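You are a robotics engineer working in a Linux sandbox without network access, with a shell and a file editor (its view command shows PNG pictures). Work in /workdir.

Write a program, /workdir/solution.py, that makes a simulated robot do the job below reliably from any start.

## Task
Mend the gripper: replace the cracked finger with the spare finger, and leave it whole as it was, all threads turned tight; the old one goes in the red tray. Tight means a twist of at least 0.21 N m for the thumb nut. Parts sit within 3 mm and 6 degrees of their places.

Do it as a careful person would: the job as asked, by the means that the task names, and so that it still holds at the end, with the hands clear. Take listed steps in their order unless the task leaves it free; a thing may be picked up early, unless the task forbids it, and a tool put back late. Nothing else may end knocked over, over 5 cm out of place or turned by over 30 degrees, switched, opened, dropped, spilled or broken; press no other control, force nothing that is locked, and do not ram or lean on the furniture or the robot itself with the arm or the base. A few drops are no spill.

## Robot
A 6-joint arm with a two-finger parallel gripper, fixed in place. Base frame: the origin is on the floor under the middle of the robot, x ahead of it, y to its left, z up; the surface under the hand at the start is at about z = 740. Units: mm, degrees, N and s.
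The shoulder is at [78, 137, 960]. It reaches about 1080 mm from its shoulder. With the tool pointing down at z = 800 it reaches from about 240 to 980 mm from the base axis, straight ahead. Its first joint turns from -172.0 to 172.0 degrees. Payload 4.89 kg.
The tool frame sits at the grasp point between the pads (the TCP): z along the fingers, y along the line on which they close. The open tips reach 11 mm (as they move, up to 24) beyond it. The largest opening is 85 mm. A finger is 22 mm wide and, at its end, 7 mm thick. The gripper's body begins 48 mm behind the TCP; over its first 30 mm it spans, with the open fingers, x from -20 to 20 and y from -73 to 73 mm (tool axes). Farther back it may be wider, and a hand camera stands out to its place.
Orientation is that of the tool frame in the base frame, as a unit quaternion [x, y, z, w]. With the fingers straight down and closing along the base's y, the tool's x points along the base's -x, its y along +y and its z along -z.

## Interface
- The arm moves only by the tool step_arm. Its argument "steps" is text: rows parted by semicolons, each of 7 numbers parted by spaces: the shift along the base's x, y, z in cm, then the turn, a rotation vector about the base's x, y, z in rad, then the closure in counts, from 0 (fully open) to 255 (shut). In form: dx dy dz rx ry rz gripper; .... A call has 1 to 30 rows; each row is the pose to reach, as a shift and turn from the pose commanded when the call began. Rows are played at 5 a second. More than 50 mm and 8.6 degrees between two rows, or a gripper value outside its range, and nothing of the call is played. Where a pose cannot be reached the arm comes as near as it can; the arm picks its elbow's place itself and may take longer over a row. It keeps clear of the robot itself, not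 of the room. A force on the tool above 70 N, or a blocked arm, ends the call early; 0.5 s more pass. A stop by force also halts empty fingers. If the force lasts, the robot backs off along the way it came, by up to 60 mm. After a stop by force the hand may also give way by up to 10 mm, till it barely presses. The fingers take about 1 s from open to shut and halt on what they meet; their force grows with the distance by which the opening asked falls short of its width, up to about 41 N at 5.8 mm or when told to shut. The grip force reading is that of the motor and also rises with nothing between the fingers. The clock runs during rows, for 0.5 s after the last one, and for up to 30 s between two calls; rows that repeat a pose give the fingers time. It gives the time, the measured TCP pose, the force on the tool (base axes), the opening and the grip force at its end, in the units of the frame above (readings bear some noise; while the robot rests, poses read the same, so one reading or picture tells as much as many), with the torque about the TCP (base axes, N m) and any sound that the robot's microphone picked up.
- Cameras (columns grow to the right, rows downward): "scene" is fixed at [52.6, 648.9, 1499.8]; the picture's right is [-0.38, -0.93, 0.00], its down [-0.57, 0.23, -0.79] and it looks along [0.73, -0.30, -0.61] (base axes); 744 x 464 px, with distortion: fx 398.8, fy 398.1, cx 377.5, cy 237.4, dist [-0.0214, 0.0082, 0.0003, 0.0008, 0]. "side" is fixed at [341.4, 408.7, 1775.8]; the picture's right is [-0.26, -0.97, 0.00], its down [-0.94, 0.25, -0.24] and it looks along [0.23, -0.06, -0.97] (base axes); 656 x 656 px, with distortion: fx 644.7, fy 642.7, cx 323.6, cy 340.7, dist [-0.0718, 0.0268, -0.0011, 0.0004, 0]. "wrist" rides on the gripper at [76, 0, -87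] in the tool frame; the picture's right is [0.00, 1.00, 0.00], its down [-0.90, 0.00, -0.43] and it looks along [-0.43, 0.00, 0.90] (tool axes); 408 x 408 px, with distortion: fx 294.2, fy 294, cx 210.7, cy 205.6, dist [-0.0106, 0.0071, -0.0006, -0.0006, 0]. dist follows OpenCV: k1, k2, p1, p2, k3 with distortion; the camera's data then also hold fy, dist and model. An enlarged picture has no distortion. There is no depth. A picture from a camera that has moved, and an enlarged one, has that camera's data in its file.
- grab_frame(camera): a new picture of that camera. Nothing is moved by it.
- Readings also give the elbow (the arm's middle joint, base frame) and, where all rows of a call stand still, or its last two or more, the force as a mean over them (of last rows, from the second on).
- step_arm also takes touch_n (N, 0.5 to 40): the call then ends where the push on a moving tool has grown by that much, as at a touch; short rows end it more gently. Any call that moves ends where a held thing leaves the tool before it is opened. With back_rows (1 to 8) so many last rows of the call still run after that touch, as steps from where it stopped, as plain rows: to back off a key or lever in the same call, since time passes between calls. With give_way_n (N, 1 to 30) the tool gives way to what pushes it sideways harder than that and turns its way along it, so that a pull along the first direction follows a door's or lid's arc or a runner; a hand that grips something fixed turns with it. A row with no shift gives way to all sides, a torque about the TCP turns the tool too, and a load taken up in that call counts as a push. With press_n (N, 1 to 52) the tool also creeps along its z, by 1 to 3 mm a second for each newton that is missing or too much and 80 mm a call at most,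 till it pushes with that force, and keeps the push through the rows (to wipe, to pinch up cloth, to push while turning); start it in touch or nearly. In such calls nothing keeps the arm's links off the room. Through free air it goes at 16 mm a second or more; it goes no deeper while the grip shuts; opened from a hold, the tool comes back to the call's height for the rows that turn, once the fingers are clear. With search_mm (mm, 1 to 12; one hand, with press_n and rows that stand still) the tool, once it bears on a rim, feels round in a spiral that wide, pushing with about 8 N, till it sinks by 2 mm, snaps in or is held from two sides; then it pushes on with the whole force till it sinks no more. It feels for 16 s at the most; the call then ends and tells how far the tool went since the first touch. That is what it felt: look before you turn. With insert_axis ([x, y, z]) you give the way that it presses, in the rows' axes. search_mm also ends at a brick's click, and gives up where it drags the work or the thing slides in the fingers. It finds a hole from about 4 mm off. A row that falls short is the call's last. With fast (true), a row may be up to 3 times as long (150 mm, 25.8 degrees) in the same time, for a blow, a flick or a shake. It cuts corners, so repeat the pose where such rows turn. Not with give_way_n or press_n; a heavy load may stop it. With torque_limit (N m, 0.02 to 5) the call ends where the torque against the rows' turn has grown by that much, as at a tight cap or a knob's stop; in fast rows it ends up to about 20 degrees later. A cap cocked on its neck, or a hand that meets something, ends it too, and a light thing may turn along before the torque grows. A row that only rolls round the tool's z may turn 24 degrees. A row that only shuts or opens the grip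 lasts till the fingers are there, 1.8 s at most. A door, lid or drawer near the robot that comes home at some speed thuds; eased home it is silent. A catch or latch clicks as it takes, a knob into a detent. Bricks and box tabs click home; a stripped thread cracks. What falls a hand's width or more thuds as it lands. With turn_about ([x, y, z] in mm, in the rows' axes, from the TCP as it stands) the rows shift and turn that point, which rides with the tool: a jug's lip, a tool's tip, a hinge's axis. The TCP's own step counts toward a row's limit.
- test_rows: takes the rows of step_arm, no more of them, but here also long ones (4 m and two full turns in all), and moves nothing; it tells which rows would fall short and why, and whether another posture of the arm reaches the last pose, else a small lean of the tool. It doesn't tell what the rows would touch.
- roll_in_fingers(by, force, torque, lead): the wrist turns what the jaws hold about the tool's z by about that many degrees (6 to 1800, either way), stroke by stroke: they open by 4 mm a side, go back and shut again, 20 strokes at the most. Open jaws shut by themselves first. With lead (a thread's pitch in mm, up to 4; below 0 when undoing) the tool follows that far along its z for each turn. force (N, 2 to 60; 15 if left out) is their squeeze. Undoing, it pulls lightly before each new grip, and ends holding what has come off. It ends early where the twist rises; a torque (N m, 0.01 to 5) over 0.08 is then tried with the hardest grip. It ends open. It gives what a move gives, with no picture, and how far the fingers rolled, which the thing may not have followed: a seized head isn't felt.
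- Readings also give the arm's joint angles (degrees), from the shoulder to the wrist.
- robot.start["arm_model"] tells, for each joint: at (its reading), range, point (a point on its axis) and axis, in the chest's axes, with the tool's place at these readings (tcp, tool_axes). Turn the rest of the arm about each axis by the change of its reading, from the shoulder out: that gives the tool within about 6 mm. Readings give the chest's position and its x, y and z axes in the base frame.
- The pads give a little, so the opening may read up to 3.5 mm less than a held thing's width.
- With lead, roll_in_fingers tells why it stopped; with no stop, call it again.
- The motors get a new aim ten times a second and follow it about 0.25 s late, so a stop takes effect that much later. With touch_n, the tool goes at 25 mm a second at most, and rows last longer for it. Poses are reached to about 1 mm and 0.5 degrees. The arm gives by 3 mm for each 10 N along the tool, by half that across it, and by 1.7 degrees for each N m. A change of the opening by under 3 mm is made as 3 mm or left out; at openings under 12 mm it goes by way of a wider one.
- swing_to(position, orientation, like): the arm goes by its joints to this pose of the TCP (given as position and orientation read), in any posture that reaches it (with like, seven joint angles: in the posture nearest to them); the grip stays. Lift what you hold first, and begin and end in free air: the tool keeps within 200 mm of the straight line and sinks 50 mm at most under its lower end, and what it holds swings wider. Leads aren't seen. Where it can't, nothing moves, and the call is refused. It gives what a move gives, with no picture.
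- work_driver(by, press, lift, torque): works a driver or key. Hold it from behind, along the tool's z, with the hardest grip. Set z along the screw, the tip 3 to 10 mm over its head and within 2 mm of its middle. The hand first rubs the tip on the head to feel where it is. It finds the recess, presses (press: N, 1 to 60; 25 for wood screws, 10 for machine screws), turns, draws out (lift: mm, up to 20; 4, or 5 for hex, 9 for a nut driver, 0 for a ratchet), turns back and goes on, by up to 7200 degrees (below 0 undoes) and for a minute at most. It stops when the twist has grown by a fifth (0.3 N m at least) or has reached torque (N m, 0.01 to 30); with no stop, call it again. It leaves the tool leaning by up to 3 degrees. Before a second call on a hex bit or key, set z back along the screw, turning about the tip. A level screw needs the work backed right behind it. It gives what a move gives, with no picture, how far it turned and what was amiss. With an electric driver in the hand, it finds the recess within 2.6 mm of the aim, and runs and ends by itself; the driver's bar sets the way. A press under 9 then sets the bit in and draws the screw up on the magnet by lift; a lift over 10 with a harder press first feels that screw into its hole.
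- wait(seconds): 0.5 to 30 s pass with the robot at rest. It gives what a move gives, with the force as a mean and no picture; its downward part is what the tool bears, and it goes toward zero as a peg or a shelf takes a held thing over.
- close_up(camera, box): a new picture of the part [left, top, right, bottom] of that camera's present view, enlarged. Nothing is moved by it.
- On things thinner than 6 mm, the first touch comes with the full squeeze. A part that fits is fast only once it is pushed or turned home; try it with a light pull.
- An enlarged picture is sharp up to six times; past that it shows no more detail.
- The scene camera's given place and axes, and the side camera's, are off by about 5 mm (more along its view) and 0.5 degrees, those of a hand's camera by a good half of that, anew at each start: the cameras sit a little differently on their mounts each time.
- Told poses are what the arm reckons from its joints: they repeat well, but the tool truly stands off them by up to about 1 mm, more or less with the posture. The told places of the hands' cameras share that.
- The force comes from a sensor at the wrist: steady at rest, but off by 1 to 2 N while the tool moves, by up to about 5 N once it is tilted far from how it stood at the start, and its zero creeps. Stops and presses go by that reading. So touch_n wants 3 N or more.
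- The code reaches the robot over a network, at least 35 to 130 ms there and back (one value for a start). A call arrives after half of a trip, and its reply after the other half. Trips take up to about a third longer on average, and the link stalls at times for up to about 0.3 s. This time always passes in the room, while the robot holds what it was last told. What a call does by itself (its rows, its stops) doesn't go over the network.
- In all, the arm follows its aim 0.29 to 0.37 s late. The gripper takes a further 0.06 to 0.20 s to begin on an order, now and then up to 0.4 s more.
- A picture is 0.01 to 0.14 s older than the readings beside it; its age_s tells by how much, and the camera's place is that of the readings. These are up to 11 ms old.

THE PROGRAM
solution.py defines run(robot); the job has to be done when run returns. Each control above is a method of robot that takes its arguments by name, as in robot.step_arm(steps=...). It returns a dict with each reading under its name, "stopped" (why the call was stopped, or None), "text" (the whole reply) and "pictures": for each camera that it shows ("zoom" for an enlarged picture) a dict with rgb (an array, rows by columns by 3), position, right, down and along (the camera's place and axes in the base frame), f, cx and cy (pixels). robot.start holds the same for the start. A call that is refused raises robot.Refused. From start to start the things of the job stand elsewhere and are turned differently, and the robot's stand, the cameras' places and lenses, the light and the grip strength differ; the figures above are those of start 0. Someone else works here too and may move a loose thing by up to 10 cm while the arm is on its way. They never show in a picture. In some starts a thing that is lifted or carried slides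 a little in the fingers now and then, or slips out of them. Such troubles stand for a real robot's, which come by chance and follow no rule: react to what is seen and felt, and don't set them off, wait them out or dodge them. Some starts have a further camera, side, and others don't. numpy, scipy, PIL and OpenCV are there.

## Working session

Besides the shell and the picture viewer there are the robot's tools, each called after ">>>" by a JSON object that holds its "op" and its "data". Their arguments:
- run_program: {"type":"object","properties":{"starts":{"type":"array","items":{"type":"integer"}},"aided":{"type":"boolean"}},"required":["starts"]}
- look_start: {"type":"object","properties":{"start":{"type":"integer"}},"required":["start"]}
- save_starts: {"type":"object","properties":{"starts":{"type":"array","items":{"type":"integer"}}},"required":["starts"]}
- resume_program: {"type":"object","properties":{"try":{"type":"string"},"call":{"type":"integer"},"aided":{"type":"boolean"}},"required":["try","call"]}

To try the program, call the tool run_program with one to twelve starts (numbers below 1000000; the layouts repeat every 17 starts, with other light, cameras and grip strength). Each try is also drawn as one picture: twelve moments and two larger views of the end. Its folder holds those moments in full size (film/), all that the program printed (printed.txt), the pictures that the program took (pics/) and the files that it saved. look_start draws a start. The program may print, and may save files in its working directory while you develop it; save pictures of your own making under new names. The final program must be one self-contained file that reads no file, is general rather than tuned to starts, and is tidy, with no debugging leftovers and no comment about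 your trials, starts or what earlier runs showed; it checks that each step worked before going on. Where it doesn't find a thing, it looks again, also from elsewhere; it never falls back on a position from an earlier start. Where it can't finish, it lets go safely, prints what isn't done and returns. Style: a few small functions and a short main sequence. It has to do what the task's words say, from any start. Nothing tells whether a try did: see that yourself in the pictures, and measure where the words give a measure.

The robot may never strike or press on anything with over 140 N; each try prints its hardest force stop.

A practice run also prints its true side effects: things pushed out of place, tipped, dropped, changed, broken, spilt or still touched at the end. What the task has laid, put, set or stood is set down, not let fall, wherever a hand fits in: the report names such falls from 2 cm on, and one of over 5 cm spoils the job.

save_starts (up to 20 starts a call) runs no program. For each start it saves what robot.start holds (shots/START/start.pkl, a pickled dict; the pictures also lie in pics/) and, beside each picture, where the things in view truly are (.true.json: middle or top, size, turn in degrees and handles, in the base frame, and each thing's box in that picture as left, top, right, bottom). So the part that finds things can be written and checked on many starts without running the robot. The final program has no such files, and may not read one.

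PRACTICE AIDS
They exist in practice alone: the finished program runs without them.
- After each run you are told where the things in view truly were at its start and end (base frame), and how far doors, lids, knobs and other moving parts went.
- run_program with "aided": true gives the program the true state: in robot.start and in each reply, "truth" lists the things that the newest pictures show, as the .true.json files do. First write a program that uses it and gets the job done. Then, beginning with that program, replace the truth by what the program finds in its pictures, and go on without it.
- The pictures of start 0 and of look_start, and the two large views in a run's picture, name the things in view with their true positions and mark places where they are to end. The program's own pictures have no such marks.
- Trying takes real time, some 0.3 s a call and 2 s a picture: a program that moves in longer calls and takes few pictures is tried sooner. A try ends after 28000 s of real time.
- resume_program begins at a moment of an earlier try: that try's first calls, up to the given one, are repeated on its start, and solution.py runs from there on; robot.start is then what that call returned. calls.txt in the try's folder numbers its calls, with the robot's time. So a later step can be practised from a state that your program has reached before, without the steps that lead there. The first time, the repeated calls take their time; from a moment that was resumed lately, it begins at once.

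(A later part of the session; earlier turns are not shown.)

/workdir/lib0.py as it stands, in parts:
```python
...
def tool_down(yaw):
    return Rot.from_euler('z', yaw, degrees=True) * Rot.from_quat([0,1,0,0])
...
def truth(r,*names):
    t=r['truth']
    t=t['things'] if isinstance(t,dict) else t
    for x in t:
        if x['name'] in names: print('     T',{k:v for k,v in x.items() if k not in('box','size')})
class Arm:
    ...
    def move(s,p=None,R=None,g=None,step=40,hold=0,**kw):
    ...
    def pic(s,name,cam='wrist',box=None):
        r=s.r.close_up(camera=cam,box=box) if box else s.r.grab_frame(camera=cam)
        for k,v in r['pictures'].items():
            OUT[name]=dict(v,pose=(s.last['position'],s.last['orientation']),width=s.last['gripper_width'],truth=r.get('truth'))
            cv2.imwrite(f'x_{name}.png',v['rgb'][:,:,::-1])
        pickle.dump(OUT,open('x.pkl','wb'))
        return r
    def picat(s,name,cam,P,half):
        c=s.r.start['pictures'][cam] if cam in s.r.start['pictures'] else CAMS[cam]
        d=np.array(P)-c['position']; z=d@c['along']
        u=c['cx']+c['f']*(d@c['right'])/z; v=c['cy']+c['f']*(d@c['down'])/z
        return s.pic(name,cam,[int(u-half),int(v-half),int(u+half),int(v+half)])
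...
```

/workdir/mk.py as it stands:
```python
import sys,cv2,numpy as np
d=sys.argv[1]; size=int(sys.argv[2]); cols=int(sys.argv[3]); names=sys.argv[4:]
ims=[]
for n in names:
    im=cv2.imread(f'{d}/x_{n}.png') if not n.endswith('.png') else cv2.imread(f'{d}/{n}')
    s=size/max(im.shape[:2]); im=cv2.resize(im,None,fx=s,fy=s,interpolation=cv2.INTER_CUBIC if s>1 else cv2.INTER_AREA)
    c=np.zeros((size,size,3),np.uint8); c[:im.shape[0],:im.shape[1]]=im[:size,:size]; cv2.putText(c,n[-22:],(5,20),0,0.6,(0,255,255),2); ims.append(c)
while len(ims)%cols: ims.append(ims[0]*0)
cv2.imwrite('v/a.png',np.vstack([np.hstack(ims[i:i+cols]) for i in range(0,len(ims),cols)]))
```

>>> {"op": "run_program", "data": {"starts": [0], "aided": true}}

```text
start 0: the program ran to its end; ended at 283 s after 137 calls; force stops 0; side effects: none; picture: runs/006_start0/film.png
truly, at the start (base frame, mm): blue finger middle [640.0, 480.0, 820.0], turned -90.0 degrees; blue finger middle [640.0, 415.0, 820.0], turned -90.0 degrees; blue finger middle [640.0, 350.0, 820.0], turned -90.0 degrees; spare finger middle [589.0, 42.0, 772.0], turned -125.0 degrees; blue finger middle [640.0, 220.0, 820.0], turned -90.0 degrees; keeper plate middle [640.0, 350.0, 809.0], turned -90.0 degrees; thumb nut middle [640.0, 528.0, 815.0], turned -90.0 degrees; thumb nut middle [640.0, 172.0, 815.0], turned -90.0 degrees; cracked finger middle [640.0, 285.0, 820.0], turned -90.0 degrees; red tray top [636.0, 627.0, 744.0], turned -152.0 degrees; green tray middle [589.0, 42.0, 750.0], turned -125.0 degrees
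truly, at the end (base frame, mm): blue finger middle [640.0, 480.0, 820.0], turned -90.0 degrees; blue finger middle [640.0, 415.0, 820.0], turned -90.0 degrees; blue finger middle [640.0, 350.0, 820.0], turned -90.0 degrees; spare finger middle [589.0, 42.0, 772.0], turned -125.0 degrees; blue finger middle [640.0, 220.0, 820.0], turned -90.0 degrees; keeper plate middle [441.0, 351.0, 747.0], turned -90.0 degrees; thumb nut middle [522.0, 400.0, 749.0], turned 25.0 degrees; thumb nut middle [521.0, 250.0, 749.0], turned -158.0 degrees; cracked finger middle [640.0, 285.0, 820.0], turned -90.0 degrees; red tray top [636.0, 627.0, 744.0], turned -152.0 degrees; red tray middle [636.0, 627.0, 750.0], turned -152.0 degrees; green tray middle [589.0, 42.0, 750.0], turned -125.0 degrees; leaflet middle [831.0, 328.0, 873.0], turned -90.0 degrees
1.0, 350.0, 815.0], 'yaw': -90.0, 'tilt': 0, 'foot_top_z': [808.0, 822.0]}
move [640. 350. 840.] g255 t 268.5 p [640.0, 350.0, 839.5] yaw 89.7 F [-0.1, 0.3, -2.3] M [-0.06, -0.02, -0.02] w 47.9 gf 39.6 stop None {}
     T {'name': 'keeper plate', 'centre': [641.0, 350.0, 821.0], 'yaw': -90.0, 'tilt': 0, 'foot_top_z': [814.0, 828.0]}
move [640. 350. 850.] g255 t 269.6 p [639.7, 350.0, 849.6] yaw 89.7 F [0.0, 0.2, -2.4] M [-0.04, 0.01, 0.0] w 47.9 gf 40.6 stop None {}
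     T {'name': 'keeper plate', 'centre': [640.0, 350.0, 831.0], 'yaw': -90.0, 'tilt': 0, 'foot_top_z': [824.0, 838.0]}
move [640. 350. 865.] g255 t 271.0 p [639.9, 349.9, 864.5] yaw 89.7 F [0.1, 0.5, -2.4] M [-0.08, 0.01, -0.01] w 47.9 gf 39.5 stop None {}
     T {'name': 'keeper plate', 'centre': [641.0, 350.0, 846.0], 'yaw': -90.0, 'tilt': 0, 'foot_top_z': [839.0, 853.0]}
move [640. 350. 880.] g255 t 272.3 p [639.8, 349.9, 879.9] yaw 89.7 F [-0.2, 0.3, -2.5] M [-0.05, -0.05, 0.0] w 47.9 gf 39.9 stop None {}
     T {'name': 'keeper plate', 'centre': [641.0, 350.0, 861.0], 'yaw': -90.0, 'tilt': 0, 'foot_top_z': [854.0, 869.0]}
move [640. 350. 900.] g255 t 273.9 p [639.8, 349.9, 899.4] yaw 89.7 F [0.0, 0.7, -2.3] M [-0.13, 0.0, 0.0] w 47.9 gf 39.7 stop None {}
     T {'name': 'keeper plate', 'centre': [641.0, 350.0, 881.0], 'yaw': -90.0, 'tilt': 0, 'foot_top_z': [874.0, 888.0]}
move [440. 350. 900.] g255 t 275.9 p [439.8, 349.6, 899.7] yaw 89.8 F [0.1, 0.5, -1.9] M [-0.06, 0.01, 0.02] w 47.9 gf 39.8 stop None {}
move [440. 350. 780.] g255 t 277.2 p [440.1, 350.3, 779.4] yaw 89.8 F [-0.1, 0.2, -2.2] M [-0.04, -0.01, 0.02] w 47.9 gf 39.4 stop None {}
move [440. 350. 755.] g255 t 279.4 p [440.3, 350.6, 766.0] yaw 89.7 F [-0.4, 0.0, -1.5] M [0.08, -0.06, -0.01] w 47.9 gf 40.1 stop stopped in row 8: the force on the tool changed by as much as was asked; the commanded pose now lies on the row's line, as far along as the tool got {'stopped in row 8': "the force on the tool changed by as much as was asked; the commanded pose now lies on the row's line, as far along as the tool got"}
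move [440.3 350.6 766. ] g50 t 280.8 p [439.8, 349.7, 766.0] yaw 89.8 F [-0.1, 0.3, -0.4] M [-0.05, -0.03, 0.0] w 68.3 gf 0.1 stop None {'mean force': [-0.25, 0.4, -0.61]}
     T {'name': 'keeper plate', 'centre': [441.0, 351.0, 747.0], 'yaw': -90.0, 'tilt': 0, 'foot_top_z': [740.0, 754.0]}
move [440. 350. 900.] g50 t 282.5 p [439.4, 349.5, 900.0] yaw 89.8 F [0.0, 0.2, -0.6] M [-0.04, -0.02, 0.0] w 68.3 gf 0.0 stop None {}
```

```bash
cd /workdir; d=$(ls -d runs/* | tail -1); echo $d; cat $d/printed.txt | sed -e "s/'name': //" | cut -c1-190;  python mk.py $d 480 4 n4 n4z n4s n5 p0 p1 p2 p2s p3 p3s p4
```

```text
runs/006_start0
move [640. 172. 950.] g135 t 3.1 p [640.0, 172.4, 949.6] yaw 90.0 F [-0.1, 0.7, 0.0] M [-0.11, 0.0, 0.0] w 40.9 gf 0.0 stop None {}
move [639.  172.5 880. ] g135 t 5.3 p [639.0, 173.0, 879.9] yaw 33.8 F [-0.2, 0.1, 0.2] M [-0.02, -0.04, -0.03] w 40.9 gf 0.1 stop None {}
move [639.  172.5 833. ] g135 t 6.8 p [638.5, 172.5, 833.1] yaw 33.9 F [0.4, 0.3, 0.3] M [-0.04, 0.07, 0.0] w 40.9 gf 0.0 stop None {}
stroke 0 z 833.4 t 9.6 p [639.4, 171.9, 833.7] yaw 146.2 F [4.3, -1.2, -5.1] M [-0.04, -0.06, -0.04] w 29.0 gf 39.3 stop None {}
stroke 1 z 833.8 t 14.7 p [639.5, 172.0, 834.1] yaw 145.9 F [0.6, -0.1, -5.7] M [-0.03, -0.06, -0.03] w 29.0 gf 40.1 stop None {}
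stroke 2 z 834.2 t 19.6 p [639.2, 172.2, 834.6] yaw 146.0 F [0.9, 0.9, -6.0] M [-0.08, -0.06, -0.01] w 29.7 gf 40.9 stop None {}
stroke 3 z 834.6 t 24.7 p [639.6, 171.9, 834.9] yaw 146.3 F [4.3, -0.8, -5.4] M [-0.13, -0.08, -0.05] w 28.1 gf 35.2 stop None {}
stroke 4 z 834.9 t 30.0 p [639.1, 171.8, 835.2] yaw 146.2 F [4.2, -0.4, -5.1] M [-0.08, -0.08, -0.06] w 30.0 gf 41.1 stop None {}
stroke 5 z 835.3 t 35.1 p [639.2, 172.0, 835.8] yaw 146.2 F [0.8, 0.2, -4.9] M [-0.07, -0.04, -0.03] w 27.7 gf 37.2 stop None {}
stroke 6 z 835.7 t 40.3 p [639.2, 171.9, 836.0] yaw 145.8 F [0.1, -0.1, -4.9] M [-0.01, -0.14, -0.02] w 30.0 gf 40.4 stop None {}
stroke 7 z 836.1 t 45.5 p [639.2, 171.9, 836.5] yaw 146.1 F [3.6, -1.1, -5.0] M [-0.03, -0.11, -0.06] w 27.7 gf 37.4 stop None {}
stroke 8 z 836.5 t 50.6 p [639.1, 172.1, 836.9] yaw 145.7 F [0.8, -0.3, -5.2] M [0.01, -0.03, -0.01] w 30.0 gf 40.4 stop None {}
stroke 9 z 836.9 t 56.1 p [639.4, 172.1, 837.1] yaw 146.1 F [0.9, 0.2, -5.6] M [-0.06, -0.03, -0.05] w 27.7 gf 37.0 stop None {}
stroke 10 z 837.3 t 61.4 p [639.2, 172.1, 837.3] yaw 145.9 F [0.8, -0.1, -5.2] M [-0.04, -0.04, -0.02] w 30.0 gf 40.8 stop None {}
stroke 11 z 837.7 t 66.3 p [639.2, 172.1, 837.8] yaw 145.8 F [0.8, 0.1, -5.2] M [-0.07, -0.03, -0.03] w 27.7 gf 36.6 stop None {}
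stroke 12 z 838.1 t 71.6 p [639.3, 172.2, 838.8] yaw 146.1 F [0.9, 0.5, -2.1] M [-0.11, -0.01, -0.02] w 30.0 gf 41.1 stop None {}
stroke 13 z 838.4 t 77.1 p [639.1, 172.1, 838.4] yaw 146.1 F [0.4, 0.1, -5.3] M [-0.05, -0.07, -0.01] w 27.7 gf 37.0 stop None {}
stroke 14 z 838.8 t 82.3 p [639.3, 172.1, 839.6] yaw 146.0 F [0.8, 0.0, -2.9] M [-0.05, -0.02, -0.02] w 30.0 gf 40.8 stop None {}
stroke 15 z 839.2 t 87.5 p [639.2, 172.0, 839.2] yaw 146.2 F [0.9, 0.3, -5.4] M [-0.07, 0.01, -0.01] w 27.7 gf 37.2 stop None {}
stroke 16 z 839.6 t 92.8 p [639.1, 172.1, 839.9] yaw 146.0 F [0.7, 0.2, -5.5] M [-0.05, -0.03, -0.02] w 30.0 gf 40.6 stop None {}
stroke 17 z 840.0 t 97.7 p [639.4, 171.9, 840.2] yaw 145.9 F [4.0, -0.8, -4.9] M [-0.08, -0.08, -0.05] w 27.7 gf 37.4 stop None {}
stroke 18 z 840.4 t 102.8 p [639.5, 172.0, 840.5] yaw 146.4 F [4.0, -1.3, -5.4] M [-0.03, -0.06, -0.04] w 30.0 gf 40.9 stop None {}
stroke 19 z 840.8 t 108.1 p [639.4, 172.4, 842.3] yaw 145.9 F [0.2, 0.2, -0.6] M [-0.03, 0.01, -0.03] w 27.7 gf 37.2 stop None {}
pull t 109.1 p [639.0, 172.5, 846.0] yaw 145.8 F [0.3, 0.3, -0.9] M [-0.07, 0.05, -0.02] w 27.7 gf 37.3 stop None {}
     T {'thumb nut', 'centre': [640.0, 528.0, 815.0], 'yaw': -90.0, 'tilt': 0, 'foot_top_z': [806.0, 824.0]}
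     T {'thumb nut', 'centre': [640.0, 172.0, 828.0], 'yaw': -12.0, 'tilt': 0, 'foot_top_z': [819.0, 837.0]}
move [639.         172.5        865.77777778] g200 t 110.4 p [639.5, 172.6, 865.6] yaw 145.8 F [0.1, 0.0, -0.8] M [-0.02, 0.01, -0.01] w 27.7 gf 37.5 stop None {}
move [639.         172.5        885.77777778] g200 t 112.6 p [639.4, 172.5, 885.9] yaw 89.8 F [0.3, 0.1, -1.0] M [-0.02, 0.0, -0.01] w 27.7 gf 36.9 stop None {}
     T {'thumb nut', 'centre': [640.0, 528.0, 815.0], 'yaw': -90.0, 'tilt': 0, 'foot_top_z': [806.0, 824.0]}
     T {'thumb nut', 'centre': [640.0, 173.0, 868.0], 'yaw': -68.0, 'tilt': 0, 'foot_top_z': [859.0, 877.0]}
move [520. 250. 880.] g200 t 116.2 p [520.2, 250.1, 880.6] yaw 0.2 F [-0.5, 0.3, -0.4] M [-0.06, -0.07, -0.03] w 27.7 gf 37.0 stop None {}
move [520. 250. 775.] g200 t 117.5 p [519.8, 250.1, 775.6] yaw 0.2 F [-0.2, 0.5, -0.8] M [-0.09, -0.04, 0.0] w 27.7 gf 37.2 stop None {}
move [520. 250. 760.] g200 t 119.2 p [520.0, 249.9, 767.1] yaw 0.2 F [0.0, 0.7, 0.8] M [-0.09, -0.02, -0.01] w 27.7 gf 36.9 stop stopped in row 5: the force on the tool changed by as much as
move [520.  249.9 767.1] g100 t 120.6 p [520.0, 249.9, 767.1] yaw 0.2 F [0.0, 0.2, 0.2] M [-0.05, 0.0, -0.01] w 52.1 gf 0.0 stop None {'mean force': [0.06, 0.43, 0.27]}
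     T {'thumb nut', 'centre': [640.0, 528.0, 815.0], 'yaw': -90.0, 'tilt': 0, 'foot_top_z': [806.0, 824.0]}
     T {'thumb nut', 'centre': [521.0, 250.0, 749.0], 'yaw': -158.0, 'tilt': 0, 'foot_top_z': [740.0, 758.0]}
move [520. 250. 880.] g100 t 122.1 p [519.6, 250.1, 880.4] yaw 0.2 F [-0.3, 0.4, 0.2] M [-0.09, -0.04, 0.01] w 52.1 gf 0.1 stop None {}
move [640. 528. 900.] g100 t 125.3 p [639.5, 527.8, 899.8] yaw -90.3 F [-0.2, 0.2, -0.4] M [-0.05, -0.02, 0.0] w 52.1 gf 0.0 stop None {}
move [639.5 528.  880. ] g135 t 127.5 p [639.9, 527.6, 880.8] yaw -143.0 F [-0.1, 0.3, 0.2] M [-0.07, -0.03, 0.01] w 39.9 gf 0.0 stop None {'out of reach, approached as far as the arm can': 
move [639.5 528.  833. ] g135 t 129.0 p [639.5, 527.5, 834.3] yaw -142.9 F [-0.1, 0.4, 0.0] M [-0.08, -0.02, -0.03] w 39.9 gf 0.1 stop None {}
stroke 0 z 833.4 t 131.7 p [639.0, 528.2, 835.1] yaw -30.9 F [-2.4, 2.0, -1.0] M [-0.21, 0.08, -0.03] w 29.7 gf 40.3 stop None {}
pull t 132.7 p [639.0, 528.1, 835.1] yaw -30.9 F [-1.2, 2.8, -7.0] M [-0.16, -0.01, -0.03] w 29.7 gf 40.4 stop None {}
stroke 1 z 833.8 t 137.8 p [639.2, 527.9, 835.1] yaw -30.9 F [-2.7, 2.1, -3.3] M [-0.08, -0.07, -0.05] w 28.1 gf 34.3 stop None {}
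stroke 2 z 834.2 t 142.9 p [638.8, 528.3, 835.6] yaw -30.7 F [-2.1, 2.1, -3.2] M [0.0, 0.1, -0.05] w 30.0 gf 40.6 stop None {}
pull t 143.8 p [638.7, 528.3, 835.6] yaw -30.7 F [-0.6, 2.8, -9.2] M [0.07, 0.07, -0.03] w 30.0 gf 40.8 stop None {}
stroke 3 z 834.6 t 148.9 p [639.0, 527.8, 836.0] yaw -31.0 F [-3.1, 1.4, -3.2] M [-0.02, -0.07, -0.04] w 27.7 gf 37.1 stop None {}
pull t 149.9 p [639.0, 527.8, 836.0] yaw -31.0 F [-2.1, 2.6, -10.2] M [0.01, -0.17, -0.05] w 27.7 gf 36.5 stop None {}
stroke 4 z 834.9 t 155.2 p [638.6, 528.2, 836.5] yaw -31.0 F [-2.3, 1.4, -1.6] M [-0.05, 0.01, -0.04] w 30.0 gf 40.8 stop None {}
pull t 156.2 p [638.6, 528.2, 836.5] yaw -30.9 F [-0.9, 2.8, -7.4] M [-0.05, 0.0, -0.02] w 30.0 gf 40.9 stop None {}
stroke 5 z 835.3 t 161.4 p [638.8, 528.0, 836.9] yaw -30.7 F [-2.8, 1.7, -1.7] M [-0.06, -0.03, -0.04] w 27.7 gf 36.6 stop None {}
pull t 162.3 p [638.8, 528.0, 836.9] yaw -30.7 F [-1.4, 2.7, -7.8] M [-0.03, -0.05, -0.03] w 27.7 gf 36.7 stop None {}
stroke 6 z 835.7 t 167.4 p [638.5, 528.2, 837.0] yaw -31.1 F [-2.0, 1.7, -3.6] M [0.0, 0.15, -0.05] w 30.0 gf 40.9 stop None {}
stroke 7 z 836.1 t 172.3 p [638.9, 528.0, 837.4] yaw -30.9 F [-2.6, 2.5, -3.9] M [-0.28, 0.08, -0.06] w 27.7 gf 36.5 stop None {}
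stroke 8 z 836.5 t 177.4 p [638.7, 527.9, 837.8] yaw -30.7 F [-2.1, 1.5, -3.4] M [0.0, 0.02, -0.04] w 30.0 gf 41.0 stop None {}
stroke 9 z 836.9 t 182.6 p [638.8, 528.1, 838.0] yaw -31.0 F [-2.4, 1.9, -3.6] M [-0.05, -0.03, -0.05] w 27.7 gf 37.2 stop None {}
stroke 10 z 837.3 t 187.7 p [638.7, 528.3, 839.0] yaw -30.9 F [-2.0, 1.7, -1.1] M [0.0, 0.2, -0.01] w 30.0 gf 40.7 stop None {}
pull t 188.7 p [638.7, 528.3, 839.0] yaw -30.9 F [-0.7, 2.7, -6.8] M [0.02, 0.15, 0.0] w 30.0 gf 40.5 stop None {}
stroke 11 z 837.7 t 194.1 p [638.9, 527.9, 838.9] yaw -30.9 F [-3.6, 2.2, -2.8] M [-0.12, -0.06, -0.04] w 27.7 gf 36.9 stop None {}
stroke 12 z 838.1 t 199.2 p [638.8, 528.1, 839.3] yaw -31.0 F [-1.7, 2.1, -3.6] M [-0.04, 0.17, -0.05] w 30.0 gf 40.8 stop None {}
stroke 13 z 838.4 t 204.3 p [639.0, 527.8, 840.0] yaw -30.7 F [-2.2, 2.7, -3.2] M [-0.22, 0.01, -0.02] w 27.7 gf 36.6 stop None {}
pull t 205.2 p [639.0, 527.8, 840.0] yaw -30.7 F [-1.1, 3.5, -8.6] M [-0.18, -0.05, -0.01] w 27.7 gf 36.6 stop None {}
stroke 14 z 838.8 t 210.5 p [638.9, 528.1, 840.1] yaw -30.9 F [-2.5, 1.7, -3.6] M [0.0, -0.02, -0.04] w 30.0 gf 40.4 stop None {}
stroke 15 z 839.2 t 215.8 p [639.0, 527.9, 840.6] yaw -30.9 F [-1.5, 2.2, -3.9] M [-0.2, 0.06, -0.03] w 27.7 gf 37.7 stop None {}
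stroke 16 z 839.6 t 220.8 p [638.5, 528.1, 841.3] yaw -31.0 F [-1.7, 1.6, -3.3] M [0.03, 0.17, -0.03] w 30.0 gf 40.9 stop None {}
pull t 221.8 p [638.5, 528.1, 841.3] yaw -31.0 F [-0.3, 3.1, -9.3] M [-0.01, 0.14, -0.03] w 30.0 gf 40.5 stop None {}
stroke 17 z 840.0 t 226.8 p [639.0, 528.0, 841.6] yaw -30.9 F [-2.3, 2.5, -3.5] M [-0.21, 0.04, -0.04] w 27.7 gf 36.9 stop None {}
pull t 227.8 p [639.0, 528.0, 841.6] yaw -30.7 F [-1.1, 3.8, -9.2] M [-0.19, -0.03, -0.03] w 27.7 gf 36.4 stop None {}
stroke 18 z 840.4 t 233.1 p [638.7, 528.2, 842.1] yaw -30.9 F [-2.1, 1.9, -4.0] M [-0.04, 0.13, -0.02] w 30.0 gf 41.2 stop None {}
pull t 234.0 p [638.7, 528.2, 842.1] yaw -30.7 F [-1.1, 2.8, -7.9] M [-0.04, 0.1, -0.01] w 30.0 gf 40.6 stop None {}
stroke 19 z 840.8 t 239.1 p [639.1, 528.1, 843.2] yaw -30.6 F [-3.0, 1.8, -0.7] M [-0.08, 0.06, 0.0] w 27.7 gf 36.9 stop None {}
pull t 240.1 p [639.5, 527.7, 846.4] yaw -30.7 F [-2.5, 1.9, -1.3] M [-0.06, 0.05, 0.0] w 27.7 gf 36.8 stop None {}
     T {'thumb nut', 'centre': [641.0, 528.0, 827.0], 'yaw': -9.0, 'tilt': 0, 'foot_top_z': [818.0, 836.0]}
     T {'thumb nut', 'centre': [521.0, 250.0, 749.0], 'yaw': -158.0, 'tilt': 0, 'foot_top_z': [740.0, 758.0]}
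move [639.5        528.         865.77777778] g200 t 241.4 p [639.4, 527.3, 866.8] yaw -31.0 F [-0.2, 0.4, -0.9] M [-0.05, -0.04, -0.01] w 27.7 gf 36.6 stop None {}
move [639.5        528.         885.77777778] g200 t 243.6 p [639.5, 527.5, 887.0] yaw -86.7 F [-0.3, -0.1, -0.8] M [0.01, -0.04, 0.0] w 27.7 gf 37.3 stop None {}
move [520. 400. 880.] g200 t 246.7 p [520.8, 399.7, 881.2] yaw 2.9 F [-0.4, 0.2, -0.4] M [-0.01, -0.06, -0.01] w 27.7 gf 37.2 stop None {}
move [520. 400. 775.] g200 t 248.1 p [520.2, 399.7, 776.6] yaw 3.3 F [-0.5, -0.3, -0.5] M [0.03, -0.05, -0.02] w 27.7 gf 37.6 stop None {}
move [520. 400. 760.] g200 t 249.7 p [520.3, 399.5, 768.6] yaw 3.3 F [0.0, 0.5, 0.5] M [-0.06, -0.02, 0.02] w 27.7 gf 36.9 stop stopped in row 5: the force on the tool changed by as much as 
move [520.3 399.5 768.6] g100 t 251.0 p [520.3, 399.5, 768.6] yaw 3.3 F [-0.2, 0.7, 0.4] M [-0.1, -0.04, 0.02] w 52.1 gf 0.0 stop None {'mean force': [-0.16, 0.52, 0.44]}
move [520. 400. 880.] g100 t 252.3 p [519.9, 399.9, 880.1] yaw 3.3 F [-0.4, 0.2, -0.2] M [-0.04, -0.07, -0.03] w 52.1 gf 0.1 stop None {}
move [640. 528. 880.] g0 t 255.5 p [640.1, 528.0, 880.3] yaw -90.2 F [0.3, -0.3, -0.1] M [0.02, 0.02, -0.02] w 85.1 gf 0.0 stop None {}
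     T {'keeper plate', 'centre': [640.0, 350.0, 809.0], 'yaw': -90.0, 'tilt': 0, 'foot_top_z': [802.0, 816.0]}
     T {'thumb nut', 'centre': [522.0, 400.0, 749.0], 'yaw': 25.0, 'tilt': 0, 'foot_top_z': [740.0, 758.0]}
     T {'thumb nut', 'centre': [521.0, 250.0, 749.0], 'yaw': -158.0, 'tilt': 0, 'foot_top_z': [740.0, 758.0]}
move [640. 350. 900.] g50 t 261.0 p [640.5, 349.6, 899.4] yaw 89.8 F [0.4, 0.2, 0.1] M [-0.04, 0.06, 0.02] w 69.3 gf 0.1 stop None {}
move [640. 350. 828.] g50 t 262.8 p [640.2, 349.9, 827.5] yaw 89.7 F [-0.4, 0.3, 0.4] M [-0.06, -0.06, -0.02] w 69.3 gf 0.1 stop None {}
move [640. 350. 828.] g255 t 265.1 p [639.9, 349.9, 827.5] yaw 89.7 F [-0.5, 0.4, -0.1] M [-0.02, -0.04, 0.03] w 47.9 gf 40.3 stop None {'mean force': [-0.47, 0.29, 0.44]}
move [640. 350. 830.] g255 t 266.4 p [639.8, 349.8, 828.9] yaw 89.7 F [-0.1, 0.5, -2.2] M [-0.09, -0.02, -0.01] w 47.9 gf 39.9 stop None {}
     T {'keeper plate', 'centre': [641.0, 350.0, 810.0], 'yaw': -90.0, 'tilt': 0, 'foot_top_z': [803.0, 817.0]}
move [640. 350. 834.] g255 t 267.3 p [640.0, 349.9, 833.5] yaw 89.7 F [-0.8, 0.1, -2.3] M [-0.04, -0.11, 0.0] w 47.9 gf 39.5 stop None {}
     T {'keeper plate', 'centre': [641.0, 350.0, 815.0], 'yaw': -90.0, 'tilt': 0, 'foot_top_z': [808.0, 822.0]}
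move [640. 350. 840.] g255 t 268.5 p [640.0, 350.0, 839.5] yaw 89.7 F [-0.1, 0.3, -2.3] M [-0.06, -0.02, -0.02] w 47.9 gf 39.6 stop None {}
     T {'keeper plate', 'centre': [641.0, 350.0, 821.0], 'yaw': -90.0, 'tilt': 0, 'foot_top_z': [814.0, 828.0]}
move [640. 350. 850.] g255 t 269.6 p [639.7, 350.0, 849.6] yaw 89.7 F [0.0, 0.2, -2.4] M [-0.04, 0.01, 0.0] w 47.9 gf 40.6 stop None {}
     T {'keeper plate', 'centre': [640.0, 350.0, 831.0], 'yaw': -90.0, 'tilt': 0, 'foot_top_z': [824.0, 838.0]}
move [640. 350. 865.] g255 t 271.0 p [639.9, 349.9, 864.5] yaw 89.7 F [0.1, 0.5, -2.4] M [-0.08, 0.01, -0.01] w 47.9 gf 39.5 stop None {}
     T {'keeper plate', 'centre': [641.0, 350.0, 846.0], 'yaw': -90.0, 'tilt': 0, 'foot_top_z': [839.0, 853.0]}
move [640. 350. 880.] g255 t 272.3 p [639.8, 349.9, 879.9] yaw 89.7 F [-0.2, 0.3, -2.5] M [-0.05, -0.05, 0.0] w 47.9 gf 39.9 stop None {}
     T {'keeper plate', 'centre': [641.0, 350.0, 861.0], 'yaw': -90.0, 'tilt': 0, 'foot_top_z': [854.0, 869.0]}
move [640. 350. 900.] g255 t 273.9 p [639.8, 349.9, 899.4] yaw 89.7 F [0.0, 0.7, -2.3] M [-0.13, 0.0, 0.0] w 47.9 gf 39.7 stop None {}
     T {'keeper plate', 'centre': [641.0, 350.0, 881.0], 'yaw': -90.0, 'tilt': 0, 'foot_top_z': [874.0, 888.0]}
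move [440. 350. 900.] g255 t 275.9 p [439.8, 349.6, 899.7] yaw 89.8 F [0.1, 0.5, -1.9] M [-0.06, 0.01, 0.02] w 47.9 gf 39.8 stop None {}
move [440. 350. 780.] g255 t 277.2 p [440.1, 350.3, 779.4] yaw 89.8 F [-0.1, 0.2, -2.2] M [-0.04, -0.01, 0.02] w 47.9 gf 39.4 stop None {}
move [440. 350. 755.] g255 t 279.4 p [440.3, 350.6, 766.0] yaw 89.7 F [-0.4, 0.0, -1.5] M [0.08, -0.06, -0.01] w 47.9 gf 40.1 stop stopped in row 8: the force on the tool changed by as much 
move [440.3 350.6 766. ] g50 t 280.8 p [439.8, 349.7, 766.0] yaw 89.8 F [-0.1, 0.3, -0.4] M [-0.05, -0.03, 0.0] w 68.3 gf 0.1 stop None {'mean force': [-0.25, 0.4, -0.61]}
     T {'keeper plate', 'centre': [441.0, 351.0, 747.0], 'yaw': -90.0, 'tilt': 0, 'foot_top_z': [740.0, 754.0]}
move [440. 350. 900.] g50 t 282.5 p [439.4, 349.5, 900.0] yaw 89.8 F [0.0, 0.2, -0.6] M [-0.04, -0.02, 0.0] w 68.3 gf 0.0 stop None {}
```

View /workdir/v/a.png

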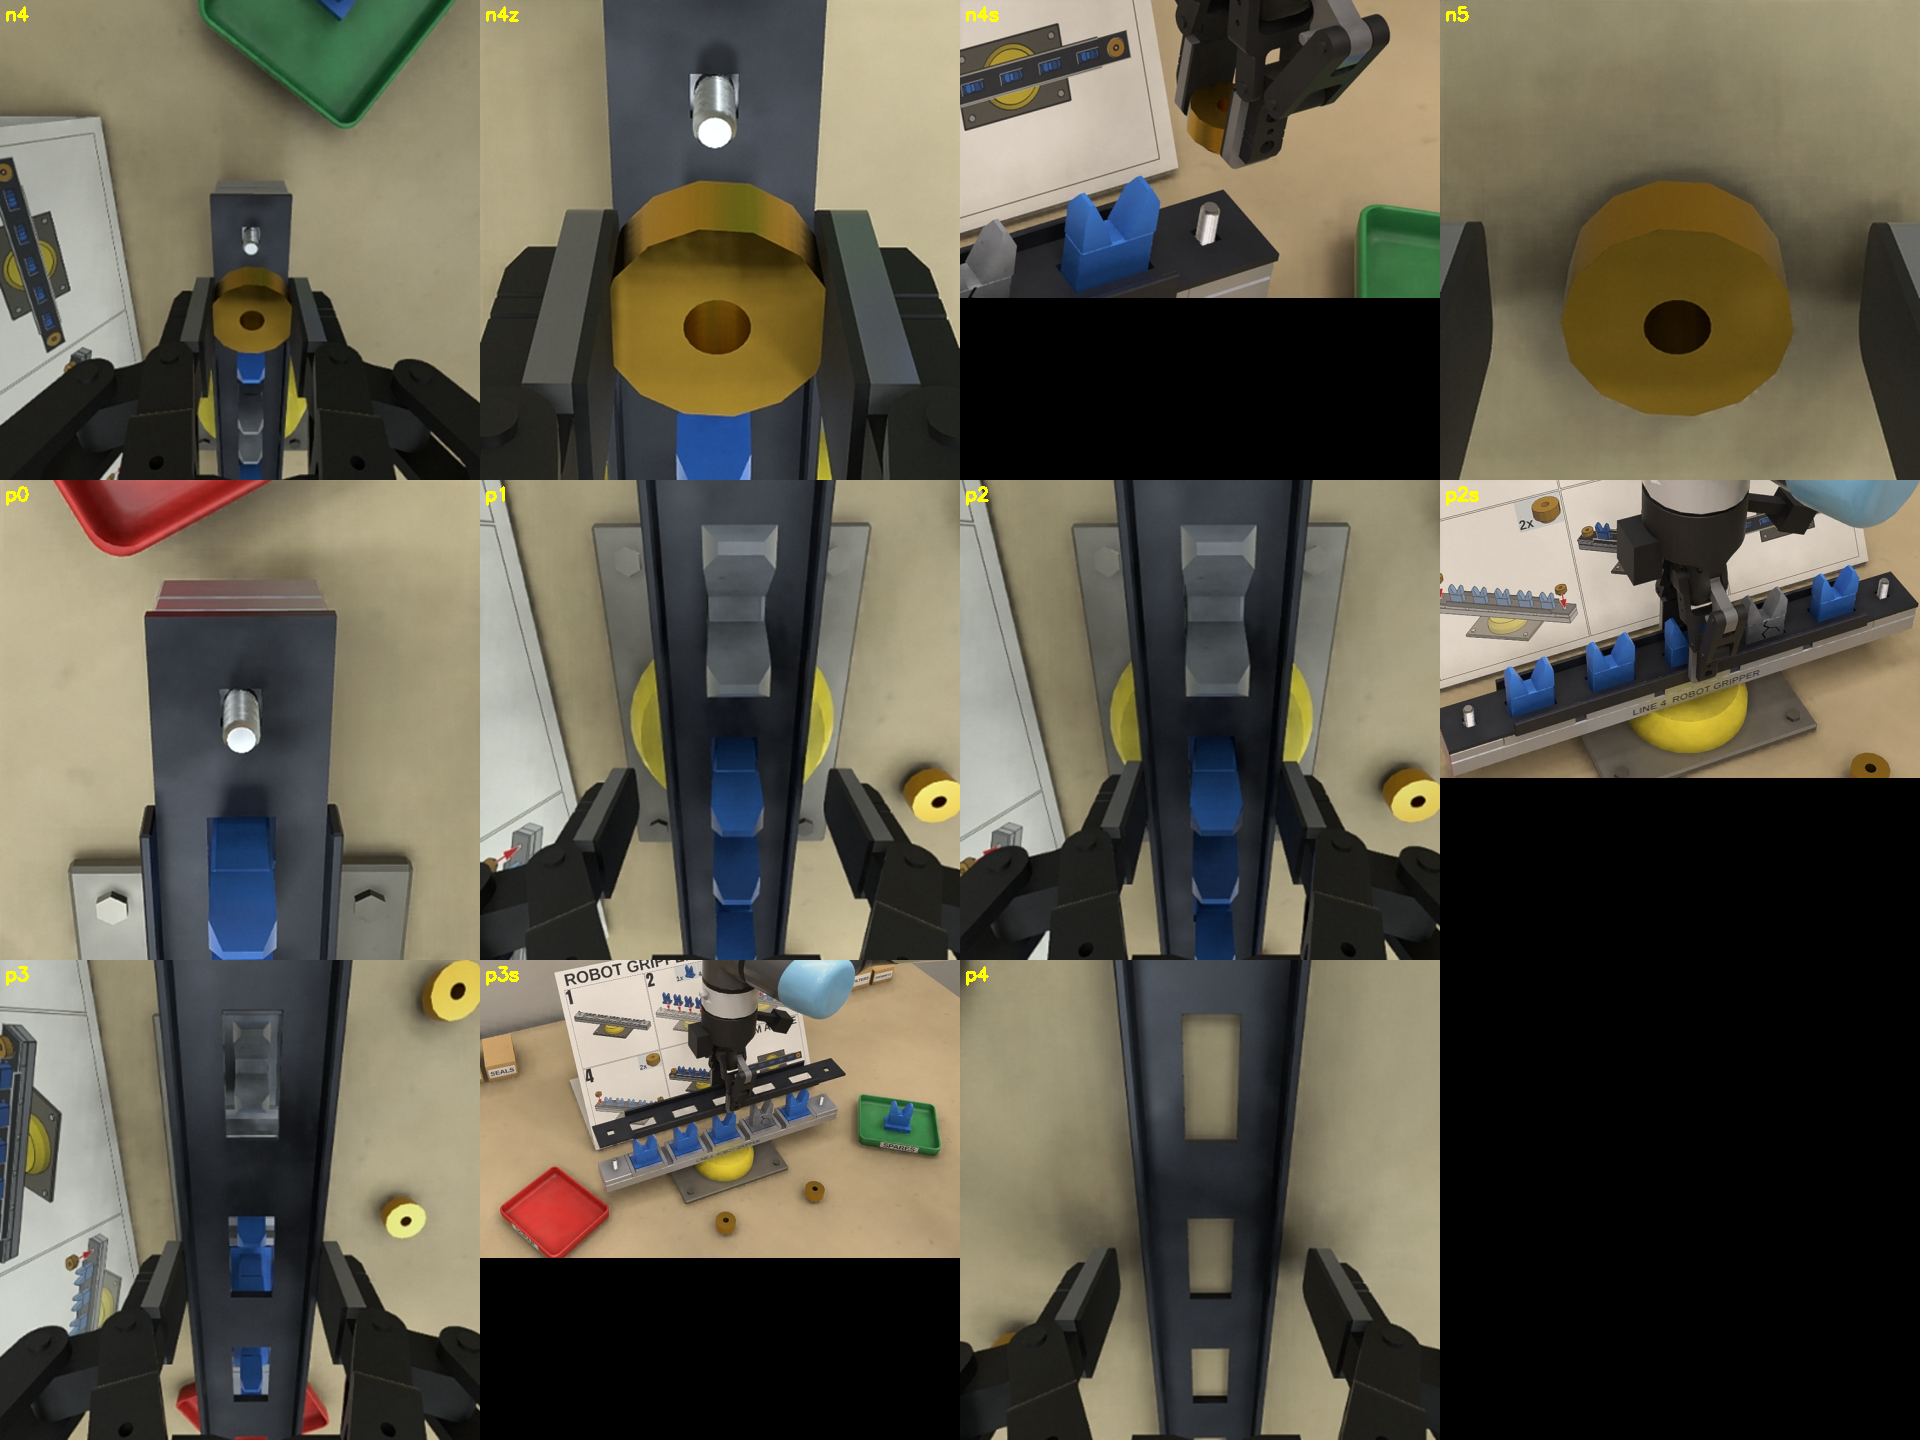

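```bash
cd /workdir; cat > e1.py <<'E'
def run(robot):
    a=Arm(robot,g=50)
    Z=[100,90,320,310]
    a.move([440,350,860],g=0); a.pic('pl_mid')
    a.move([440,190,830]); a.pic('pl_end')
    a.move([440,190,830],tool_down(0)); a.pic('pl_end0')
    a.move([440,190,900])
    a.move([640,285,900],tool_down(0)); a.pic('r0',box=Z)
    a.move([640,285,900],tool_down(90)); a.pic('r90',box=Z)
    a.move([640,285,900],g=130)
    a.move([640,285,845],step=15); a.pic('f0',box=Z)
    a.move(g=255); a.pic('f1',box=Z)
    for z in (848,855,870,900):
        r=a.move([640,285,z],step=5); truth(r,'cracked finger')
    a.pic('f2',box=Z); a.picat('f2s','scene',[640,285,860],30)
    a.move([636,627,900],tool_down(90))
    a.move([636,627,805]); 
    a.move([636,627,785],touch_n=4,step=3)
    a.move(g=130); truth(a.pic('f3',box=Z),'cracked finger','red tray')
    a.move([636,627,900],g=130)
    a.move([640,285,900],g=0); a.pic('k90',box=Z)
    a.move([640,285,870],tool_down(0)); a.pic('k0',box=Z)
    a.move([640,172,880],tool_down(0)); a.pic('s0',box=Z)
    a.move([640,172,880],tool_down(90)); a.pic('s90',box=Z)
    a.move([640,172,880],tool_down(0))
    R=Rot.from_euler('y',-45,degrees=True)*tool_down(0)
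    a.move([560,172,880],R)
    a.move([560,172,815]); a.pic('side1',box=Z)
    a.move([560,265,815]); a.pic('side2',box=Z)
    a.move([560,265,900]); a.move([589,42,900],tool_down(-35))
    a.move([589,42,840]); a.pic('sp0',box=Z)
    a.move([589,42,840],tool_down(55)); a.pic('sp1',box=Z)
E
cat lib0.py e1.py > solution.py
```

```text
(no output)
```

>>> {"op": "resume_program", "data": {"try": "006_start0", "call": 137, "aided": true}}

```text
start 0: the program ran to its end; ended at 343 s after 48 calls; force stops 0; side effects: none; picture: runs/007_start0/film.png
truly, at the start (base frame, mm): blue finger middle [640.0, 480.0, 820.0], turned -90.0 degrees; blue finger middle [640.0, 415.0, 820.0], turned -90.0 degrees; blue finger middle [640.0, 350.0, 820.0], turned -90.0 degrees; spare finger middle [589.0, 42.0, 772.0], turned -125.0 degrees; blue finger middle [640.0, 220.0, 820.0], turned -90.0 degrees; keeper plate middle [640.0, 350.0, 809.0], turned -90.0 degrees; thumb nut middle [640.0, 528.0, 815.0], turned -90.0 degrees; thumb nut middle [640.0, 172.0, 815.0], turned -90.0 degrees; cracked finger middle [640.0, 285.0, 820.0], turned -90.0 degrees; red tray top [636.0, 627.0, 744.0], turned -152.0 degrees; green tray middle [589.0, 42.0, 750.0], turned -125.0 degrees
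truly, at the end (base frame, mm): blue finger middle [701.0, 471.0, 750.0], turned -92.0 degrees; blue finger middle [639.0, 421.0, 817.0], turned -88.0 degrees; blue finger middle [639.0, 359.0, 817.0], turned -88.0 degrees; spare finger middle [589.0, 42.0, 772.0], turned -125.0 degrees; blue finger middle [640.0, 220.0, 820.0], turned -90.0 degrees; keeper plate middle [441.0, 351.0, 747.0], turned -90.0 degrees; thumb nut middle [522.0, 400.0, 749.0], turned 25.0 degrees; thumb nut middle [521.0, 250.0, 749.0], turned -158.0 degrees; cracked finger middle [637.0, 623.0, 763.0], turned 89.0 degrees; red tray top [636.0, 627.0, 744.0], turned -152.0 degrees; green tray middle [589.0, 42.0, 750.0], turned -125.0 degrees; leaflet middle [831.0, 328.0, 873.0], turned -90.0 degrees; box of shims middle [1029.0, 50.0, 768.0], turned -89.0 degrees; box of dowels middle [1025.0, -18.0, 760.0], turned -91.0 degrees
ed by as much as was asked; the commanded pose now lies on the row's line, as far along as the tool got {'stopped in row 6': "the force on the tool changed by as much as was asked; the commanded pose now lies on the row's line, as far along as the tool got"}
move [636.1 627.1 793.7] g130 t 314.5 p [636.1, 627.1, 793.7] yaw 90.0 F [0.1, 0.4, -0.2] M [-0.07, -0.01, 0.0] w 41.9 gf 0.0 stop None {'mean force': [0.28, 0.48, 0.13]}
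     T {'name': 'cracked finger', 'centre': [637.0, 623.0, 763.0], 'yaw': 89.0, 'tilt': 96, 'foot_top_z': [739.0, 787.0]}
     T {'name': 'red tray', 'top': [636.0, 627.0, 744.0], 'yaw': -152.0}
     T {'name': 'red tray', 'centre': [636.0, 627.0, 750.0], 'yaw': -152.0, 'tilt': 0, 'foot_top_z': [740.0, 760.0]}
move [636. 627. 900.] g130 t 315.9 p [635.9, 626.6, 900.1] yaw 90.0 F [0.3, 0.4, -0.5] M [-0.08, 0.03, 0.01] w 41.9 gf 0.1 stop None {}
move [640. 285. 900.] g0 t 318.5 p [640.1, 283.7, 899.8] yaw 90.0 F [-0.2, 0.7, -0.6] M [-0.11, -0.03, 0.01] w 85.1 gf 0.1 stop None {}
move [640. 285. 870.] g0 t 321.8 p [640.2, 284.5, 869.6] yaw 0.1 F [-0.5, 0.8, 0.5] M [-0.11, -0.06, 0.01] w 85.1 gf 0.1 stop None {}
move [640. 172. 880.] g0 t 323.4 p [640.1, 171.4, 879.3] yaw 0.1 F [-0.3, -0.2, -0.3] M [-0.01, -0.05, -0.01] w 85.1 gf 0.1 stop None {}
move [640. 172. 880.] g0 t 326.7 p [639.9, 171.7, 879.3] yaw 89.8 F [0.0, 0.2, 0.1] M [-0.03, 0.01, -0.01] w 85.1 gf 0.1 stop None {}
move [640. 172. 880.] g0 t 330.0 p [639.8, 171.8, 879.3] yaw -0.2 F [-0.3, 0.1, -0.2] M [-0.04, -0.04, 0.01] w 85.1 gf 0.0 stop None {}
move [560. 172. 880.] g0 t 331.9 p [560.1, 171.4, 880.1] yaw 0.1 F [-1.4, -0.4, -2.0] M [0.02, -0.34, 0.03] w 85.1 gf 0.1 stop None {}
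move [560. 172. 815.] g0 t 333.1 p [560.2, 171.6, 814.5] yaw 0.1 F [-0.8, -0.2, -1.8] M [-0.01, -0.26, 0.04] w 85.1 gf 0.0 stop None {}
move [560. 265. 815.] g0 t 334.6 p [559.8, 265.0, 814.6] yaw 0.0 F [-1.1, -0.4, -1.9] M [0.02, -0.3, 0.05] w 85.1 gf 0.0 stop None {}
move [560. 265. 900.] g0 t 336.1 p [560.3, 264.8, 900.1] yaw 0.1 F [-0.8, -0.2, -1.6] M [-0.01, -0.25, 0.02] w 85.1 gf 0.1 stop None {}
move [589.  42. 900.] g0 t 338.5 p [588.5, 41.5, 899.5] yaw -35.2 F [-0.2, 0.3, -0.3] M [-0.06, -0.01, 0.0] w 85.1 gf 0.1 stop None {}
move [589.  42. 840.] g0 t 339.6 p [588.8, 41.3, 839.6] yaw -35.2 F [-0.2, 0.4, 0.2] M [-0.08, -0.02, 0.0] w 85.1 gf 0.0 stop None {}
move [589.  42. 840.] g0 t 343.0 p [588.7, 41.6, 839.1] yaw 54.8 F [-0.8, 0.5, -0.1] M [-0.07, -0.11, 0.01] w 85.1 gf 0.1 stop None {}
```

```bash
cd /workdir; d=$(ls -d runs/* | tail -1); echo $d; python mk.py $d 480 4 pl_mid pl_end pl_end0 r0 r90 f1 f2 f2s f3 k90 k0 s0 s90 side1 side2 sp0; grep -A1 -E "g255|785" $d/printed.txt | cut -c1-180
```

```text
runs/007_start0
move [640. 285. 845.] g255 t 301.2 p [639.9, 284.8, 845.2] yaw 90.0 F [-0.2, 0.5, 0.5] M [-0.08, -0.04, 0.0] w 13.9 gf 40.5 stop None {'mean force': [-0.23, 0.4, 0.34]}
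move [640. 285. 848.] g255 t 302.3 p [640.2, 284.9, 847.9] yaw 90.0 F [0.3, 0.4, -0.3] M [-0.08, 0.04, -0.01] w 13.9 gf 40.4 stop None {}
     T {'name': 'cracked finger', 'centre': [641.0, 285.0, 823.0], 'yaw': -90.0, 'tilt': 1, 'foot_top_z': [795.0, 851.0]}
move [640. 285. 855.] g255 t 303.4 p [639.8, 284.9, 855.0] yaw 90.0 F [-0.3, 0.8, -0.6] M [-0.13, -0.04, 0.01] w 13.9 gf 4.7 stop None {}
     T {'name': 'cracked finger', 'centre': [641.0, 285.0, 823.0], 'yaw': -90.0, 'tilt': 1, 'foot_top_z': [795.0, 851.0]}
move [640. 285. 870.] g255 t 304.8 p [640.0, 284.8, 869.7] yaw 90.0 F [-0.2, 0.1, -0.6] M [-0.01, -0.02, -0.01] w 13.9 gf 40.5 stop None {}
     T {'name': 'cracked finger', 'centre': [640.0, 285.0, 838.0], 'yaw': -90.0, 'tilt': 1, 'foot_top_z': [809.0, 866.0]}
move [640. 285. 900.] g255 t 306.7 p [639.9, 284.8, 899.8] yaw 90.0 F [-0.3, 0.5, -0.3] M [-0.07, -0.04, 0.0] w 13.9 gf 41.2 stop None {}
     T {'name': 'cracked finger', 'centre': [640.0, 285.0, 868.0], 'yaw': -90.0, 'tilt': 1, 'foot_top_z': [839.0, 896.0]}
move [636. 627. 900.] g255 t 309.6 p [635.9, 627.4, 900.0] yaw 90.0 F [0.0, 0.0, -0.2] M [-0.01, -0.02, 0.0] w 13.9 gf 40.7 stop None {}
move [636. 627. 805.] g255 t 311.0 p [636.0, 627.1, 804.9] yaw 90.0 F [-0.3, 0.5, -0.3] M [-0.07, -0.07, 0.0] w 13.9 gf 41.3 stop None {}
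move [636. 627. 785.] g255 t 312.9 p [636.1, 627.1, 793.7] yaw 90.0 F [0.6, 0.4, 0.7] M [-0.07, 0.03, 0.01] w 13.9 gf 41.0 stop stopped in row 6: the force on the tool changed by a
move [636.1 627.1 793.7] g130 t 314.5 p [636.1, 627.1, 793.7] yaw 90.0 F [0.1, 0.4, -0.2] M [-0.07, -0.01, 0.0] w 41.9 gf 0.0 stop None {'mean force': [0.28, 0.48, 0.13]}
```

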